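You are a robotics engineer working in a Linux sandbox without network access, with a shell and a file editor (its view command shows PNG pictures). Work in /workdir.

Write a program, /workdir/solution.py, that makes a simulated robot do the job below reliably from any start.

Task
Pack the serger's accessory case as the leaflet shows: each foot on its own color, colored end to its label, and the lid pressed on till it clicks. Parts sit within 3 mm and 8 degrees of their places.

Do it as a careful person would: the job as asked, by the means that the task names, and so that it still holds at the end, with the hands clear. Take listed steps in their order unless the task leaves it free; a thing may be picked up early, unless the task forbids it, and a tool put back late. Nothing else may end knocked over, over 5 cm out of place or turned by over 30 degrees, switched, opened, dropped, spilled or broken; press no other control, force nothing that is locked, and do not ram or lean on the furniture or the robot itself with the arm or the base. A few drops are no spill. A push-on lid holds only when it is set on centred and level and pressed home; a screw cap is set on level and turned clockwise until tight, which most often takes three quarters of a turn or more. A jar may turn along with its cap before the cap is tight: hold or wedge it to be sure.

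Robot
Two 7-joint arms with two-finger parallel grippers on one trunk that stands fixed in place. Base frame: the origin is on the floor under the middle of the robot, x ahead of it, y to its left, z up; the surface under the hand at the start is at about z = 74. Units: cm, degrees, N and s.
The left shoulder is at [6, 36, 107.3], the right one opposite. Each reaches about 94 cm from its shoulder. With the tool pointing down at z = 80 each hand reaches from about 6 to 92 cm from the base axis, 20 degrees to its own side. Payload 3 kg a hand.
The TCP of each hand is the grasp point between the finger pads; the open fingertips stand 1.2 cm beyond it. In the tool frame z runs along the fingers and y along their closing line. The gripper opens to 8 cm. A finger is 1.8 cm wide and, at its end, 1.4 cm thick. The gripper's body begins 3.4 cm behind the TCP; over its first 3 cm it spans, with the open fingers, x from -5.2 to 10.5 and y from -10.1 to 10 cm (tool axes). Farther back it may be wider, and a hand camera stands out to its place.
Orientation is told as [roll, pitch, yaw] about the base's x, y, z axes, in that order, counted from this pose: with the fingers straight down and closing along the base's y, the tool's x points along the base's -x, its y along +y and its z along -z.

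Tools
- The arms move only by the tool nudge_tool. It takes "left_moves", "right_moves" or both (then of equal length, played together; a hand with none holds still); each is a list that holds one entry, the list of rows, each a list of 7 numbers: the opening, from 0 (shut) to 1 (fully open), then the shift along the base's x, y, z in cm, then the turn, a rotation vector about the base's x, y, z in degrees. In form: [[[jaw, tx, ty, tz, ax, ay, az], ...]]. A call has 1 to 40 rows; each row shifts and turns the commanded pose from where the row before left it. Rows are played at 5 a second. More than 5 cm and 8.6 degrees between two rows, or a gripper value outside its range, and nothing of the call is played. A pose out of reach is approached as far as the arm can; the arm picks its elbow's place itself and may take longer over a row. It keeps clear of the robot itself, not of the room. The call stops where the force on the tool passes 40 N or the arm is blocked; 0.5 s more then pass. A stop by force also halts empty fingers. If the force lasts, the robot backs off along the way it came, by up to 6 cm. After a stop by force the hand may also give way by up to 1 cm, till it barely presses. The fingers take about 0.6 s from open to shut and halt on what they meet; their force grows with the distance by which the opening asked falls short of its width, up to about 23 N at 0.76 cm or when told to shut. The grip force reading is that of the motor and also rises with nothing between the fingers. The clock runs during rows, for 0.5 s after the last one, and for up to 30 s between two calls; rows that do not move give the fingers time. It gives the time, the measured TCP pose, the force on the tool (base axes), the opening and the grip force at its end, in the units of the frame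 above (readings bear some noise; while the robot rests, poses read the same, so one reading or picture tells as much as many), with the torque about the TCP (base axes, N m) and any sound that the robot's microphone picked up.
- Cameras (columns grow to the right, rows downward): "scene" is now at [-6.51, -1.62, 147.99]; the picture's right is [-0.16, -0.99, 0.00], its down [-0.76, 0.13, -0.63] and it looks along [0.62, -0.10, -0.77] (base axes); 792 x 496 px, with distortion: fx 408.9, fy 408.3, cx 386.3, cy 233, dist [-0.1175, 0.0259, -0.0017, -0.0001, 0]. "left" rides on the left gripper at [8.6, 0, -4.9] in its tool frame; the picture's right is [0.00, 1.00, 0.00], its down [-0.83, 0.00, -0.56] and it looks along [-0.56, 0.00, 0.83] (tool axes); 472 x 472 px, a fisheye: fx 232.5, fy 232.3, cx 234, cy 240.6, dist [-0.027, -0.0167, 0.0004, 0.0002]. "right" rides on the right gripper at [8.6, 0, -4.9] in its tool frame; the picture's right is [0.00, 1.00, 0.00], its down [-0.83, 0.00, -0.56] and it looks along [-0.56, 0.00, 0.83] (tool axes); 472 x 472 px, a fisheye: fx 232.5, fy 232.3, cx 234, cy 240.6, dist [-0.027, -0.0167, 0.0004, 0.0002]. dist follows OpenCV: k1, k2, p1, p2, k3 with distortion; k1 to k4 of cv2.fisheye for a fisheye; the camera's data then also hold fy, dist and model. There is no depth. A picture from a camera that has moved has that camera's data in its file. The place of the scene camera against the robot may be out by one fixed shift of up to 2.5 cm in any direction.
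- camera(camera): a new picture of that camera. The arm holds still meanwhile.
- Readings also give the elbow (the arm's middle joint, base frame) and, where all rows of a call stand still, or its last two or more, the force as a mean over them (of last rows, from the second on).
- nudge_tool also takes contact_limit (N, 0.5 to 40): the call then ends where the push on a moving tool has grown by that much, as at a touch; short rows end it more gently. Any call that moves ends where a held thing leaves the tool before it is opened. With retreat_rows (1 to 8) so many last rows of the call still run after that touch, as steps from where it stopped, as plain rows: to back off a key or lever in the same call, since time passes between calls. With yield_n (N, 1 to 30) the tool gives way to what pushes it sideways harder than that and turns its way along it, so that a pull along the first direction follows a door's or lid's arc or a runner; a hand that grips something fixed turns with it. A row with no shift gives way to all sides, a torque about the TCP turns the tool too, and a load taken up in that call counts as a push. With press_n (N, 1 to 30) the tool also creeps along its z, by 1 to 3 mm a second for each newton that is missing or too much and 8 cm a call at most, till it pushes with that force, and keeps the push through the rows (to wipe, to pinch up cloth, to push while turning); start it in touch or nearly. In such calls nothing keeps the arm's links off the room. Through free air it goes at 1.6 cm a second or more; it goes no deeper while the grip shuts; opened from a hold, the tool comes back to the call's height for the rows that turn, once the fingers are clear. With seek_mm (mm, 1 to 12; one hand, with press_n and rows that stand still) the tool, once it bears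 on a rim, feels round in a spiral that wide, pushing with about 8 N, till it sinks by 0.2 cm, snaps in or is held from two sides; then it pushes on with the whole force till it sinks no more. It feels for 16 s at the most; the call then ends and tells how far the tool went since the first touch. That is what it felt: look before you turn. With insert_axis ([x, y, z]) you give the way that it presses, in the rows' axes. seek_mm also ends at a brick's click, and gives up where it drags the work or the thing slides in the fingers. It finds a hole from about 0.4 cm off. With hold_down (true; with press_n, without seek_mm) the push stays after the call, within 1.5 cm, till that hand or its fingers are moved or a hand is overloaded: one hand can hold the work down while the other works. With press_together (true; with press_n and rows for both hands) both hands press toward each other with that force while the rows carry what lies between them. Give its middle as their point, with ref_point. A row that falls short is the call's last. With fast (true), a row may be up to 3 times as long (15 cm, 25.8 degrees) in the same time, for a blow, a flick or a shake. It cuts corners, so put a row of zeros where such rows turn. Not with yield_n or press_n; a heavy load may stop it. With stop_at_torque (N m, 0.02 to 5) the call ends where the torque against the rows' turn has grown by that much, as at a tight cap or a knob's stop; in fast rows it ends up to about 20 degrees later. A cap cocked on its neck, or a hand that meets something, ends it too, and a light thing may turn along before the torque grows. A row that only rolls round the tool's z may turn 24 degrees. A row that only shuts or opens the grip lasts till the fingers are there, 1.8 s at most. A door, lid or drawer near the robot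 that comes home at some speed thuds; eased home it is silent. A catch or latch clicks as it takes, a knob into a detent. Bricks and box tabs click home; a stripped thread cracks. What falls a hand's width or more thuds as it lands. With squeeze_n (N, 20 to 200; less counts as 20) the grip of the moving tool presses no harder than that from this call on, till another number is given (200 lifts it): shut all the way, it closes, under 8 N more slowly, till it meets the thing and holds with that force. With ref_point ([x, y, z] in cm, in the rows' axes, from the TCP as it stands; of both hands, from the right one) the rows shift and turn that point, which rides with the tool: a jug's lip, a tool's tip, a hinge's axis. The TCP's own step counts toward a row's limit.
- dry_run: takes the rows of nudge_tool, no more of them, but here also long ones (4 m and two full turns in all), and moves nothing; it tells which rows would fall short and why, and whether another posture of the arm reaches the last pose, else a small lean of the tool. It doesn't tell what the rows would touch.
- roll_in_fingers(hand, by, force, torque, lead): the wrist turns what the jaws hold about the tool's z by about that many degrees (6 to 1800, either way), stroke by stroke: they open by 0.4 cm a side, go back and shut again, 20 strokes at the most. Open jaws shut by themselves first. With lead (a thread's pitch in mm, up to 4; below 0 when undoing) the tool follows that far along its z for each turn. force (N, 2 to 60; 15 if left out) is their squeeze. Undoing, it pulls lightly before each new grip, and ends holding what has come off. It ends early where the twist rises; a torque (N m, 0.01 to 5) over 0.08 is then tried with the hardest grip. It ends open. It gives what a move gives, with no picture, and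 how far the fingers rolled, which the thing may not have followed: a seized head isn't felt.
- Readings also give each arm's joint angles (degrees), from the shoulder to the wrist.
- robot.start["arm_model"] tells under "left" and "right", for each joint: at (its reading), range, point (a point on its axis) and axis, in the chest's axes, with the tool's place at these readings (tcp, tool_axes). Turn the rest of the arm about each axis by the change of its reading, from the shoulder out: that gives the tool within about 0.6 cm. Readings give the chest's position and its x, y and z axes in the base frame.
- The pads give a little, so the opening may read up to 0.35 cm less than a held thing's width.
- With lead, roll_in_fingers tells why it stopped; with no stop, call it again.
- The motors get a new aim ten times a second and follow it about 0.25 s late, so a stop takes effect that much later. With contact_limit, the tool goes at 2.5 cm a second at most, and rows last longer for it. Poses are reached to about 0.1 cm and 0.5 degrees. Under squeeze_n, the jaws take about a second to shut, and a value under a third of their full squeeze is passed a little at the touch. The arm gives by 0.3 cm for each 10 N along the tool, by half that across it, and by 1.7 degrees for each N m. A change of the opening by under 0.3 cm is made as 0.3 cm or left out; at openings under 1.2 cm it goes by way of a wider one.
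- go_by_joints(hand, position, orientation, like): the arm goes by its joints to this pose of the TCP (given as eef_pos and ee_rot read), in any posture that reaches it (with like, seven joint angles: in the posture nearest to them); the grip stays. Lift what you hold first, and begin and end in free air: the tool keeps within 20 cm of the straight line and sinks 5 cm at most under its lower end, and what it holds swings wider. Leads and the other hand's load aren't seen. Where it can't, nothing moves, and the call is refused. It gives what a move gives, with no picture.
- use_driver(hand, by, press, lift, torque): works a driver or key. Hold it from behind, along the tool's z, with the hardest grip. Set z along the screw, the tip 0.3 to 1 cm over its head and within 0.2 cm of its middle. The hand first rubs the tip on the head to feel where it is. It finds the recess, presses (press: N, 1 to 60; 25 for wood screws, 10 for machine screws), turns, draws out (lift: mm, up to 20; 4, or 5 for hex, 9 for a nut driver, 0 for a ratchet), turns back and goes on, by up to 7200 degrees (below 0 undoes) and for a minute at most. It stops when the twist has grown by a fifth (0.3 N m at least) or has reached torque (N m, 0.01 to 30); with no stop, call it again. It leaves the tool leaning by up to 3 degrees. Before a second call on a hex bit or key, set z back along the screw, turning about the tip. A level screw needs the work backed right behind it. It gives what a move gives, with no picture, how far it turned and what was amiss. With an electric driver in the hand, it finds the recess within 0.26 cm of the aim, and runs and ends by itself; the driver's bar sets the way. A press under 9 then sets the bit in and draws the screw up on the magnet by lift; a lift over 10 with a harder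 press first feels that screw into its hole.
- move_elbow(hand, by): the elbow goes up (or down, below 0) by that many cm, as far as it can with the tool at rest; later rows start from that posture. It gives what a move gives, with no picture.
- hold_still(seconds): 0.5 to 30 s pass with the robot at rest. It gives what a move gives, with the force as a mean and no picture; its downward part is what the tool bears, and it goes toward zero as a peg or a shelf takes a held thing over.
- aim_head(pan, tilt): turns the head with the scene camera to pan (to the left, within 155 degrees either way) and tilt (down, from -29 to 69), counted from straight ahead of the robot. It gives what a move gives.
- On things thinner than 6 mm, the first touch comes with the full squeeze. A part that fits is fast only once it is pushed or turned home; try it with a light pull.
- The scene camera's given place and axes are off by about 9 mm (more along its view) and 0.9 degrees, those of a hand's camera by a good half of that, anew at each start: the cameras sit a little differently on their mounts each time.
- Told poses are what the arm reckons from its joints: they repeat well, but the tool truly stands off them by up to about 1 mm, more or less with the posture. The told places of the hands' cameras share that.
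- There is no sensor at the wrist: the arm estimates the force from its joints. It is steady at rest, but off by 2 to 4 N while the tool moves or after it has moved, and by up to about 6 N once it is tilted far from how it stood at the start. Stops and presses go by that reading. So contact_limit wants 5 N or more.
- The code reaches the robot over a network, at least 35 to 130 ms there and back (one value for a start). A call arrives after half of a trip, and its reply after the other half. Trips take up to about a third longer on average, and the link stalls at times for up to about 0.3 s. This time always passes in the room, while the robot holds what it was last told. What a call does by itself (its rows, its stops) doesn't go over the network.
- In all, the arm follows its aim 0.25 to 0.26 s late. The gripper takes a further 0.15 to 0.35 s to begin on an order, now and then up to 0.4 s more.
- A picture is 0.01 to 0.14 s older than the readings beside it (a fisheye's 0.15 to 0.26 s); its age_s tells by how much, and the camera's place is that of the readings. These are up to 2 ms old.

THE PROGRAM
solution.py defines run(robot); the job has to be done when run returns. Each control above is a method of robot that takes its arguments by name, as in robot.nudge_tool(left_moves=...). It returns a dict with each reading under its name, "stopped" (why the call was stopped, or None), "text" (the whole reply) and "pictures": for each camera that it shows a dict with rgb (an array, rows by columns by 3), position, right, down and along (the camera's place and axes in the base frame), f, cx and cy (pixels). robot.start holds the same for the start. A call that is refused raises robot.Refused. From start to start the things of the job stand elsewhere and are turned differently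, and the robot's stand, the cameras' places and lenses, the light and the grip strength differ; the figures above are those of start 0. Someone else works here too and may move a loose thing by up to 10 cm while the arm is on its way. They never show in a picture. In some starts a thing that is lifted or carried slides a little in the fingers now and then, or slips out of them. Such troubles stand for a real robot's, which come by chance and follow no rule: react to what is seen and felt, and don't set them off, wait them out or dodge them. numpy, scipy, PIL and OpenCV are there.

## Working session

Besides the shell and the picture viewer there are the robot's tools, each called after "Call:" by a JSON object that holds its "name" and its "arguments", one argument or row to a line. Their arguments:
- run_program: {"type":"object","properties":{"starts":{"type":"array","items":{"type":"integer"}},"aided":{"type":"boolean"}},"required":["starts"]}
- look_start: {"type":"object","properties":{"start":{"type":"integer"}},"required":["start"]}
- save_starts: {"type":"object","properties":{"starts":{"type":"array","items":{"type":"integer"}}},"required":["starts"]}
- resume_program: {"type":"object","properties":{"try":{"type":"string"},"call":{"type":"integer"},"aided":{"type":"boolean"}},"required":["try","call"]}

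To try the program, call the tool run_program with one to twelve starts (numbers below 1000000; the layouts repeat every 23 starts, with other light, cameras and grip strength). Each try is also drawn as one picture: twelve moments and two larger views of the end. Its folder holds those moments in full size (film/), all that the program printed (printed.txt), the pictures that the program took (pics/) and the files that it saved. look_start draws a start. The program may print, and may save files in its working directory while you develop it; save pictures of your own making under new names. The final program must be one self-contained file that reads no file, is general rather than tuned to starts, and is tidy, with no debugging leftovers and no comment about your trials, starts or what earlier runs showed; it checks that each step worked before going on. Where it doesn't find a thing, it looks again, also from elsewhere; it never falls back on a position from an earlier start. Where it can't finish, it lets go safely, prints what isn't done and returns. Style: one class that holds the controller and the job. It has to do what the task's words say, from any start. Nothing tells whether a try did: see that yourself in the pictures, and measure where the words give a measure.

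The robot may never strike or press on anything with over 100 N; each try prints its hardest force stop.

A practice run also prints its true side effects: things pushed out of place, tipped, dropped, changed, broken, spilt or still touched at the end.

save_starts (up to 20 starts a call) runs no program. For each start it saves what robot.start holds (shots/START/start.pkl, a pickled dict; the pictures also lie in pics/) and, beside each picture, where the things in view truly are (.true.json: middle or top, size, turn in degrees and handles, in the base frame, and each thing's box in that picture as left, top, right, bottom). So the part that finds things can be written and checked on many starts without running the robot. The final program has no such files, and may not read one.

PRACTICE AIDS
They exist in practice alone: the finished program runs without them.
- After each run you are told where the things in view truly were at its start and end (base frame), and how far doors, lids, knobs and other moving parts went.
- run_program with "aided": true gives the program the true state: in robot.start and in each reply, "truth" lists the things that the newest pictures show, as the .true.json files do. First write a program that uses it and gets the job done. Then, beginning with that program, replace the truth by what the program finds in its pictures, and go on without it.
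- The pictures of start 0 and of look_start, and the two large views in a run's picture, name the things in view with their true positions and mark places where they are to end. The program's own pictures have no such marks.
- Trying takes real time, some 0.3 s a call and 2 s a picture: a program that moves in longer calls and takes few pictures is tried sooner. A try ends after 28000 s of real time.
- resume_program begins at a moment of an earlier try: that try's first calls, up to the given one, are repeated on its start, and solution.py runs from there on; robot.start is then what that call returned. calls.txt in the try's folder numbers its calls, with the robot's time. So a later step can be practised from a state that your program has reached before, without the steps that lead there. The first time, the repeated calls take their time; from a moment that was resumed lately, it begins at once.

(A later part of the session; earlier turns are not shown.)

```bash
cd /workdir && cat src/e_packer.py dev/tail.py dev/build.py
```

```text
# ----------------------------------------------------------------------------------------------- the job

ATTEMPTS = 8
# Roll, pitch and yaw of the views from which a hand's camera is calibrated.
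CALIBRATION_VIEWS = [(0, 0, 70), (25, 0, 20), (-22, 0, 20), (0, 22, -40), (0, -18, -80), (0, 0, -140), (0, 0, 0)]
# Places to look at, from the mat's middle, so that all of the work area is seen.
SURVEY = [(15, -30), (-3, -30), (-24, -30), (-24, -8), (15, -8), (15, 14), (15, 38), (-3, 38), (-24, 38), (-24, 14), (-3, 14)]


class Packer:
    """Finds the parts, seats them one by one and presses the lid on. A step that fails raises RuntimeError."""

    def __init__(self, robot):
        self.robot, self.reading, self.hand = robot, robot.start, 'right'
        self.hands = {}
        for hand in SIDES:
            told = view_of(robot.start['pictures'][hand], MOUNT, USUAL_TINT).tool
            self.hands[hand] = Record(mount=MOUNT, tint=USUAL_TINT, opening=8.0, aim=told,
                                      offset=told[:3, 3] - robot.start[hand + '_eef_pos'])
        self.mat = self.case = self.leaflet = self.load = None
        self.poses, self.packed = {}, []
        self.random = np.random.default_rng(0)

    # What is known

    @property
    def arm(self):
        return self.hands[self.hand]

    def tool(self):
        turn = Rotation.from_euler('xyz', self.reading[self.hand + '_ee_rot'], degrees=True).as_rotvec(degrees=True)
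        return pose_of(self.reading[self.hand + '_eef_pos'] + self.arm.offset, turn) @ upright(0.0)

    def width(self):
        return self.reading[self.hand + '_grip_width']

    def push(self):
        return self.reading.get(self.hand + '_mean force', self.reading[self.hand + '_wrist_force'])[2]

    def supports(self):
        return [(MAT, self.mat), (CASE_BLOCK, self.case)]

    def others(self, thing=None):
        """The models and poses of the parts and the lid, except for one of them."""
        poses = {**self.poses, **{name: self.case @ THINGS[name].seat for name in self.packed}}
        return [(THINGS[name].model, pose) for name, pose in poses.items() if THINGS[name] is not thing]

    def obstacles(self, thing=None):
        if self.mat is None:
            return []
        leaflet = (LEAFLET_ROW, self.mat) if self.leaflet is None else (LEAFLET, self.leaflet)
        return [*self.supports(), (SURROUNDS, self.mat), leaflet, *self.others(thing)]

    def cleared(self, view, thing=None):
        """The view without what is known to be something other than this thing."""
        leaflet = [] if self.leaflet is None else [(LEAFLET, self.leaflet)]
        case = [(CASE_BLOCK, self.case)] if thing is LID else []
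        return against_case(screened(view, self.others(thing) + leaflet + case), self.case)

    # Moving

    def rows(self, path):
        shifts, turns = change(np.concatenate([self.arm.aim[None], path[:-1]]), path)
        return {self.hand + '_moves': [np.c_[np.full(len(path), self.arm.opening / 8), shifts, turns].tolist()]}

    def play(self, path, still=0, **options):
        """Moves along a path and then rests for some rows. Tells whether nothing stopped the hand."""
        path = np.concatenate([path, path[-1:].repeat(still, 0)])
        for start in range(0, len(path), 40):
            self.reading = self.robot.nudge_tool(**self.rows(path[start:start + 40]), **options)
            self.arm.aim = path[:start + 40][-1]
            shift, turn = change(self.arm.aim, self.tool())
            failed = self.reading['stopped'] or abs(self.push()) < 5 and (norm(shift) > 0.5 or norm(turn) > 3)
            if failed:
                self.arm.aim = self.tool()
            if self.load and self.width() < 0.4:
                self.poses[self.load.thing.name], self.load = self.tool() @ self.load.held, None
                raise RuntimeError('it slipped from the fingers')
            if failed:
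                return False
        return True

    def glide(self, goal, still=0, **options):
        return self.play(between(self.hand, self.arm.aim, goal), still, **options)

    def rise(self, height):
        self.glide(backed_off(self.arm.aim, height))

    def travel(self, goal, still=0):
        thing = self.load and self.load.thing
        path = route(self.hand, self.arm.aim, goal, self.arm.opening or self.width(), self.load, self.obstacles(thing))
        if path is None or not self.play(path, still):
            raise RuntimeError('the way is blocked')

    def set_jaws(self, opening):
        self.arm.opening = min(opening, 8)
        self.play(self.arm.aim[None])

    def park(self):
        self.travel(upright(0.0, place=(42, 40 * SIDES[self.hand], 102)))

    def use(self, hand):
        if hand != self.hand:
            self.park()
            self.hand = hand

    def can_follow(self, *goals):
        legs = [between(self.hand, a, b) for a, b in zip((self.arm.aim, *goals), goals)]
        try:
            reply = self.robot.dry_run(**self.rows(np.concatenate([leg[(len(leg) - 1) % 5::5] for leg in legs])))
        except self.robot.Refused:
            return False
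        return not any(key.endswith('would fall short') for key in reply)

    # Looking

    def look(self):
        view = view_of(self.robot.camera(camera=self.hand)['pictures'][self.hand], self.arm.mount, self.arm.tint)
        return screened(view, fingers(view.tool, self.width()))

    def look_at(self, point, distance):
        """A view of a point, taken by the hand in use unless the other one has it much easier."""
        nearer = min(SIDES, key=lambda hand: norm(point - shoulder(hand)))
        if not self.load and (norm((point - shoulder(self.hand))[:2]) > 80 or point[1] * SIDES[self.hand] < -18):
            self.use(nearer)
        if not self.load:
            self.arm.opening = 8.0
        goal = outlook(self.hand, self.arm.aim, point, distance + 4 * bool(self.load), 8, self.obstacles())
        if goal is None:
            raise RuntimeError('there is no view of it')
        self.travel(goal, still=1)
        return self.look()

    def get_bearings(self):
        """Finds the case and the mat roughly, from high up with both hands."""
        for forward, height in ((48, 100), (56, 104), (42, 104)):
            views = []
            for hand, side in SIDES.items():
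                self.hand = hand
                self.glide(upright(0.0, place=(forward, 21 * side, height)), still=1)
                views.append(self.look())
            self.case = find_case(views)
            if self.case is not None:
                self.mat = find_mat(views, self.case[:3, 3])
                self.hand = 'left'
                self.park()
                self.hand = 'right'
                return
        raise RuntimeError('the case is not to be seen')

    def calibrate_camera(self):
        """Finds where the camera of the hand in use sits on it, and its colour cast, from views of the case."""
        views, middle, side = [], carry(self.case, Z * 2), SIDES[self.hand]
        back, up = combinations(range(0, 25, 2), range(0, 9, 2))
        shifts = np.outer(back, unit((shoulder(self.hand) - middle) * (1, 1, 0))) + np.outer(up, Z)
        for roll, pitch, yaw in CALIBRATION_VIEWS:
            tool = upright(heading(middle - shoulder(self.hand)) + yaw * side, pitch, roll * side)
            tools = pose_of(shifts + middle - carry(tool @ MOUNT, Z * 21)) @ tool
            usable = np.isfinite(strain(self.hand, tools, 70)) & (hand_room(tools, 8, self.obstacles()) > 1.5)
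            usable &= tools[:, 2, 3] > TABLE_TOP + 9.5
            if usable.any():
                self.travel(tools[np.where(usable, back + up, np.inf).argmin()], still=2)
                views.append(self.look())
        mount, case = calibrate(views, self.arm.mount, self.case)
        if len(views) < 5 or min(sharpness(CASE, case, view) for view in views) < 0.3:
            raise RuntimeError('the views of the case do not agree')
        self.arm.mount, self.arm.tint, self.case = mount, self.arm.tint + tint_of(views, case), case

    def survey(self):
        """Looks over the work area and notes where the mat, the leaflet and all loose things are."""
        places = carry(self.mat, [(x, y, 1) for x, y in SURVEY])
        views = [self.look_at(place, 24) for place in places[::1 if self.hand == 'right' else -1]]
        self.mat = find_mat(views, self.mat[:3, 3])
        self.leaflet = find_leaflet(views, self.mat)
        self.poses = {}
        for thing in sorted(THINGS.values(), key=lambda thing: -thing.model.high[0]):
            if thing.name not in self.packed:
                self.note(thing, spot(thing, [self.cleared(view, thing) for view in views], self.supports()))

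    def note(self, thing, sighting):
        """Keeps a sighting if it is convincing, and tells whether it is."""
        convincing = sighting is not None and sighting.worth > 1.5
        if convincing:
            self.poses[thing.name] = sighting.pose
        return convincing

    def find_case_again(self):
        for distance in (26, 32):
            view = self.look_at(self.case[:3, 3], distance)
            case = find_case([view])
            if case is not None:
                self.case = fit(CASE, case, [screened(view, self.others())], ON_GROUND, reaches=(9, 6, 4, 3, 2))
                return
        raise RuntimeError('the case is not to be seen')

    def hunt(self, thing):
        """Finds a thing again: first round where it last was, then everywhere."""
        last = self.poses.pop(thing.name, None)
        if last is not None:
            view = self.look_at(np.r_[last[:2, 3], TABLE_TOP + 1.5], 24)
            if self.note(thing, spot(thing, [self.cleared(view, thing)], self.supports())):
                return
        self.find_case_again()
        self.survey()
        if thing.name not in self.poses:
            raise RuntimeError('it is not to be seen')

    def sight(self, thing, views):
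        """The thing as seen near its noted place, the newest view first; None if it is not there."""
        views = [self.cleared(view, thing) for view in views]
        mark = carry(self.poses[thing.name], thing.model.skin[thing.model.paint == thing.mark].mean(0))
        near = [place for place, area in patches(views[0], thing.mark, mark[2]) if area > 0.4 and norm(place - mark) < 3.5]
        sighting = locate(thing, near[0] if near else mark, views, self.supports())
        sighting.agreement = agreement(thing.model, sighting.pose, views[:1])
        return sighting if sighting.agreement > 0.05 and self.note(thing, sighting) else None

    def measure_load(self):
        """Measures, in one picture, the case and how the load sits in the fingers. Returns the tool's goal, or None
        if the case is not where it was."""
        view, thing = self.look(), self.load.thing
        loaded = view.tool @ self.load.held
        behind = screened(view, self.others(thing) + [(KNOB if thing is LID else thing.model, loaded)])
        case = fit(CASE, self.case, [behind], (0.5, 0.5, 0.2, 1, 1, 3), reaches=(10, 7, 5, 3, 2, 2))
        if sharpness(CASE, case, behind) < 0.3:
            return None
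        seat = case @ thing.seat
        self.case = pose_of(np.r_[case[:2, 3], self.case[2, 3]], Z * heading(case[:3, 0]))
        loaded = fit(KNOB if thing is LID else thing.model, loaded, [view], (0.2, 0.05, 0.1, 0.3, 1.5, 0.3))
        self.load.held = inv(view.tool) @ loaded
        return pose_of(seat[:3, 3], Z * heading(seat[:3, 0])) @ inv(self.load.held)

    def is_seated(self, thing, view):
        return True

    # Handling

    def choose_plan(self, thing, sighting):
        """The best plan that the arm can follow. Its hand is taken into use."""
        for plan in plans(thing, sighting.pose, sighting.flat or thing is LID, self.case @ thing.seat, self.supports(),
                          self.obstacles(thing), self.hand, self.arm.aim, self.random):
            self.use(plan.hand)
            above = backed_off(plan.grasp, APPROACH)
            if self.can_follow(above, plan.grasp, above, moved(plan.goal, HOVER * Z), plan.goal):
                return plan
        raise RuntimeError('there is no way to grip it')

    def approach(self, thing):
        """Brings a hand over the thing, looking twice on the way. Returns the plan, or None if the thing has gone."""
        views = [self.look_at(carry(self.poses[thing.name], Z * thing.grip_height), 15)]
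        for last in (False, True):
            sighting = self.sight(thing, views)
            if sighting is None:
                return None
            plan = self.choose_plan(thing, sighting)
            self.arm.opening = plan.opening
            self.travel(backed_off(plan.grasp, APPROACH), still=1)
            if not last:
                views.insert(0, self.look())
        return plan

    def pick(self, plan):
        if not self.glide(plan.grasp, still=2, contact_limit=10):
            raise RuntimeError('the fingers met something')
        held = inv(self.tool()) @ plan.grasp @ plan.held
        held[:3, :3], held[1, 3] = plan.held[:3, :3], plan.held[1, 3]
        self.set_jaws(0)
        if self.width() < 0.6 or plan.direct and abs(self.width() - plan.width) > 0.45:
            self.set_jaws(plan.opening)
            raise RuntimeError('the grip missed')
        self.load = Record(thing=plan.thing, held=held)
        self.rise(APPROACH)

    def let_go(self, play):
        self.poses[self.load.thing.name], self.load = self.tool() @ self.load.held, None
        self.set_jaws(self.width() + play)
        self.rise(APPROACH)

    def set_down(self, goal=None):
        """Puts the load down on a free place."""
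        thing = self.load.thing
        if goal is None:
            goal = resting_place(self.hand, thing, self.load.held, min(self.width() + 1.5, 8), self.arm.aim[:3, 3],
                                 self.case @ thing.seat, self.supports(), self.obstacles(thing))
        if goal is None:
            raise RuntimeError('there is no free place')
        self.travel(moved(goal, HOVER * Z))
        self.glide(goal, contact_limit=8)
        self.let_go(1.5)

    def lower_into_seat(self):
        """Tells whether the load could be lowered to the floor of its seat."""
        thing = self.load.thing
        for _ in range(4):
            self.travel(moved(self.case @ thing.seat @ inv(self.load.held), HOVER * Z), still=3)
            goal = self.measure_load()
            if goal is None:
                self.find_case_again()
                continue
            above = moved(goal, (thing.depth + 0.25) * Z)
            if self.glide(above, still=4, contact_limit=10):
                error = change(self.tool(), above)[0] * (1, 1, 0)
                self.play(moved(above, error)[None], still=3)
                resting = self.push()
                self.play(moved(above, error - np.outer(np.linspace(0, 1, 5)[1:], (thing.depth + 0.2) * Z)), still=2)
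                self.last = (self.tool()[2, 3] - goal[2, 3], self.push() - resting, change(goal, self.tool()))
                if self.tool()[2, 3] - goal[2, 3] < thing.depth / 2:
                    return True
            self.rise(HOVER)
        return False

    def press_home(self):
        """Presses the lid down a little at a time and tells whether it clicked."""
        for _ in range(9):
            moving = self.glide(moved(self.arm.aim, -0.2 * Z))
            if self.reading.get('heard'):
                return True
            if not moving or self.push() > 33:
                break
        return False

    def attempt(self, thing):
        """One go at seating a thing, or at putting it where the next go can."""
        plan = self.approach(thing) if thing.name in self.poses else None
        if plan is None:
            return self.hunt(thing)
        self.pick(plan)
        if not plan.direct:
            return self.set_down(plan.goal)
        if not self.lower_into_seat():
            raise RuntimeError('it does not go into its place')
        clicked = thing is not LID or self.press_home()
        self.glide(moved(self.arm.aim, Z * (self.tool()[2, 3] - self.arm.aim[2, 3])))
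        self.let_go(1.5 if thing is LID else 0.55)
        if clicked and self.is_seated(thing, self.look()):
            self.packed.append(thing.name)

    def recover(self):
        """Gets the hand clear and empty after a step has failed."""
        self.rise(2)
        if self.load:
            self.set_down()

    def persist(self, step, done):
        """Repeats a step till it is done or the attempts are used up. Returns the last trouble."""
        trouble = None
        for _ in range(ATTEMPTS):
            if done():
                return None
            try:
                if trouble:
                    self.recover()
                trouble = None
                step()
            except RuntimeError as error:
                trouble = error
                print('   TROUBLE', error)
        return None if done() else trouble or 'it does not stay in its place'

    def do_job(self):
        self.get_bearings()
        self.calibrate_camera()
        self.use('left')
        self.calibrate_camera()
        self.survey()
        for thing in THINGS.values():
            trouble = self.persist(lambda: self.attempt(thing), lambda: thing.name in self.packed)
            if trouble:
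                print('Not done:', thing.name, trouble)
        self.park()


def run(robot):
    Packer(robot).do_job()


# ---- development tracing
import pickle as _pickle, time as _time, sys as _sys, traceback as _tb
np.set_printoptions(precision=2, suppress=True, linewidth=200)
_LOG, _TRUTH = [], {}
_NAMES = {'lid': 'accessory case lid', 'case': 'accessory case'}


def _true(name):
    return _TRUTH.get(_NAMES.get(name, name))


def _err(thing, pose):
    t = _true(thing.name)
    if not t: return ''
    e = carry(pose, (thing.model.low * (1, 1, 0) + thing.model.high) / 2) - t['centre']
    dy = (heading(pose[:3, 0]) - t['yaw'] - (90 if 'foot' in thing.name else 0) + 180) % 360 - 180
    if len(getattr(thing, 'spins', ())) > 1: dy = (dy + 90) % 180 - 90
    return 'err %s dyaw %.1f tilt %.1f/%d' % (e, 0 if thing.name == 'thimble' else dy, angle(pose[:3, 2], Z), t['tilt'])


class _Robot:
    def __init__(s, r): s.r, s.start, s.Refused, s.n, s.t, s.elbow = r, r.start, r.Refused, 0, 0, 0
    def __getattr__(s, name):
        def call(**kw):
            reply = getattr(s.r, name)(**kw); s.n += 1; s.t = reply.get('time', s.t)
            if name == 'camera':
                s.picture = reply['pictures']; s.truth = reply.get('truth', [])
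                for t in s.truth: _TRUTH[t['name']] = t
            if name == 'nudge_tool':
                s.elbow = max(s.elbow, reply['left_elbow'][1])
                if reply['stopped'] or reply.get('heard') or 'short' in reply['text']:
                    print('      !', s.n, reply['stopped'], reply.get('heard'), [l[:160] for l in reply['text'].split('\n') if 'short' in l])
            if name == 'dry_run' and 'fall short' in reply['text']: print('      dry:', reply['text'][:170])
            return reply
        return call


def _trace(name, after=None):
    inner = getattr(Packer, name)
    def outer(s, *a, **kw):
        t0 = _time.process_time()
        result = inner(s, *a, **kw)
        text = after(s, result, *a, **kw) if after else ''
        if text is not None: print('%4d %5.0fs %s %s %s (%.1fs)' % (s.robot.n, s.robot.t, s.hand[0], name, text, _time.process_time() - t0))
        return result
    setattr(Packer, name, outer)


def _looked(s, view):
    f, names = _sys._getframe(2), []
    while f and len(names) < 3:
        if f.f_code.co_name not in ('outer', '<listcomp>', '<lambda>', 'look_at'): names.append(f.f_code.co_name)
        f = f.f_back
    _LOG.append(dict(call=s.robot.n, where=names, hand=s.hand, picture=s.robot.picture[s.hand], truth=s.robot.truth, mount=s.arm.mount, tint=s.arm.tint,
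                     width=s.width(), case=s.case, mat=s.mat, leaflet=s.leaflet, poses=dict(s.poses), packed=list(s.packed), thing=getattr(s, '_thing', None),
                     held=s.load and s.load.held, joints=s.reading[s.hand + '_joint angles']))


def _planned(s, p, thing, sighting):
    a, b = posture(p.hand, p.grasp), posture(p.hand, p.goal); ax = abs(p.held[1, :3]).argmax()
    return '%s ax%d skew %.0f pitch %.0f roll %.0f open %.1f/%.1f str %.1f tw %.0f -> %s pitch %.0f tw %.0f' % (
        'direct' if p.direct else 'RELOC', ax, min(angle(sighting.pose[:3, ax], p.grasp[:3, 1]), angle(-sighting.pose[:3, ax], p.grasp[:3, 1])) * (thing.name != 'thimble'),
        np.degrees(np.arcsin(p.grasp[2, 0])), np.degrees(np.arcsin(p.grasp[2, 1])), p.opening, p.width, a.stretch, a.twist, (p.goal @ p.held)[:2, 3].round(), np.degrees(np.arcsin(p.goal[2, 0])), b.twist)


def _measured(s, goal):
    if goal is None: return 'CASE LOST'
    d = np.r_[change(np.eye(4), inv(_LOG[-1]['held']) @ s.load.held)]
    return 'held change %s %s; goal %s; case %s' % (d, _err(s.load.thing, s.tool() @ s.load.held), np.r_[change(moved(s.tool(), -HOVER * Z), goal)], _err(EMPTY_CASE, s.case))


_trace('look', _looked)
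_trace('get_bearings', lambda s, r: 'case %s mat %s' % (_err(EMPTY_CASE, s.case) or s.case[:3, 3], s.mat[:3, 3]))
_trace('calibrate_camera', lambda s, r: '%s tint %s %s' % (np.r_[change(MOUNT, s.arm.mount)], s.arm.tint, _err(EMPTY_CASE, s.case)))
_trace('survey', lambda s, r: 'mat %s leaflet %s true %s' % (s.mat[:3, 3], None if s.leaflet is None else carry(s.leaflet, X * 9.65), (_true('accessory case leaflet') or {}).get('centre')))
_trace('note', lambda s, r, thing, g: '%s %s' % (thing.name, g and 'w %.1f ag %.2f flat %d at %s %s' % (g.worth, getattr(g, 'agreement', 0), g.flat, g.pose[:3, 3].round(1), _err(thing, g.pose))))
_trace('sight', lambda s, r, thing, views: None if r else thing.name + ' NOT THERE')
_trace('choose_plan', _planned)
_trace('pick', lambda s, r, p: 'width %.2f/%.2f' % (s.width(), p.width))
_trace('measure_load', _measured)
_trace('lower_into_seat', lambda s, r: '%s %s' % (r, getattr(s, 'last', '')))
_trace('press_home', lambda s, r: '%s push %.1f z %.2f' % (r, s.push(), s.tool()[2, 3]))
_trace('is_seated', lambda s, r, thing, view: '%s %s %s' % (thing.name, r, _err(thing, s.case @ thing.seat)))
for _n in ('hunt', 'find_case_again', 'set_down', 'recover'): _trace(_n)
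_attempt = Packer.attempt
def _named(s, thing):
    s._thing = thing.name
    return _attempt(s, thing)
Packer.attempt = _named


def run(robot):
    r = _Robot(robot)
    try:
        Packer(r).do_job()
    except Exception:
        _tb.print_exc(file=_sys.stdout)
    print('END time %.0f calls %d pictures %d cpu %.0f elbow y %.0f' % (r.t, r.n, len(_LOG), _time.process_time(), r.elbow))
    _pickle.dump(_LOG, open('log.pkl', 'wb'))
import glob,sys
text=''.join(open(f).read() for f in sorted(glob.glob('/workdir/src/[a-e]_*.py')))
if 'final' not in sys.argv: text+=open('/workdir/dev/tail.py').read()
for extra in sys.argv[1:]:
    if extra.endswith('.py'): text+=open(extra).read()
open('/workdir/solution.py','w').write(text); compile(text,'solution.py','exec'); print(len(text.split('\n')),'lines')
```

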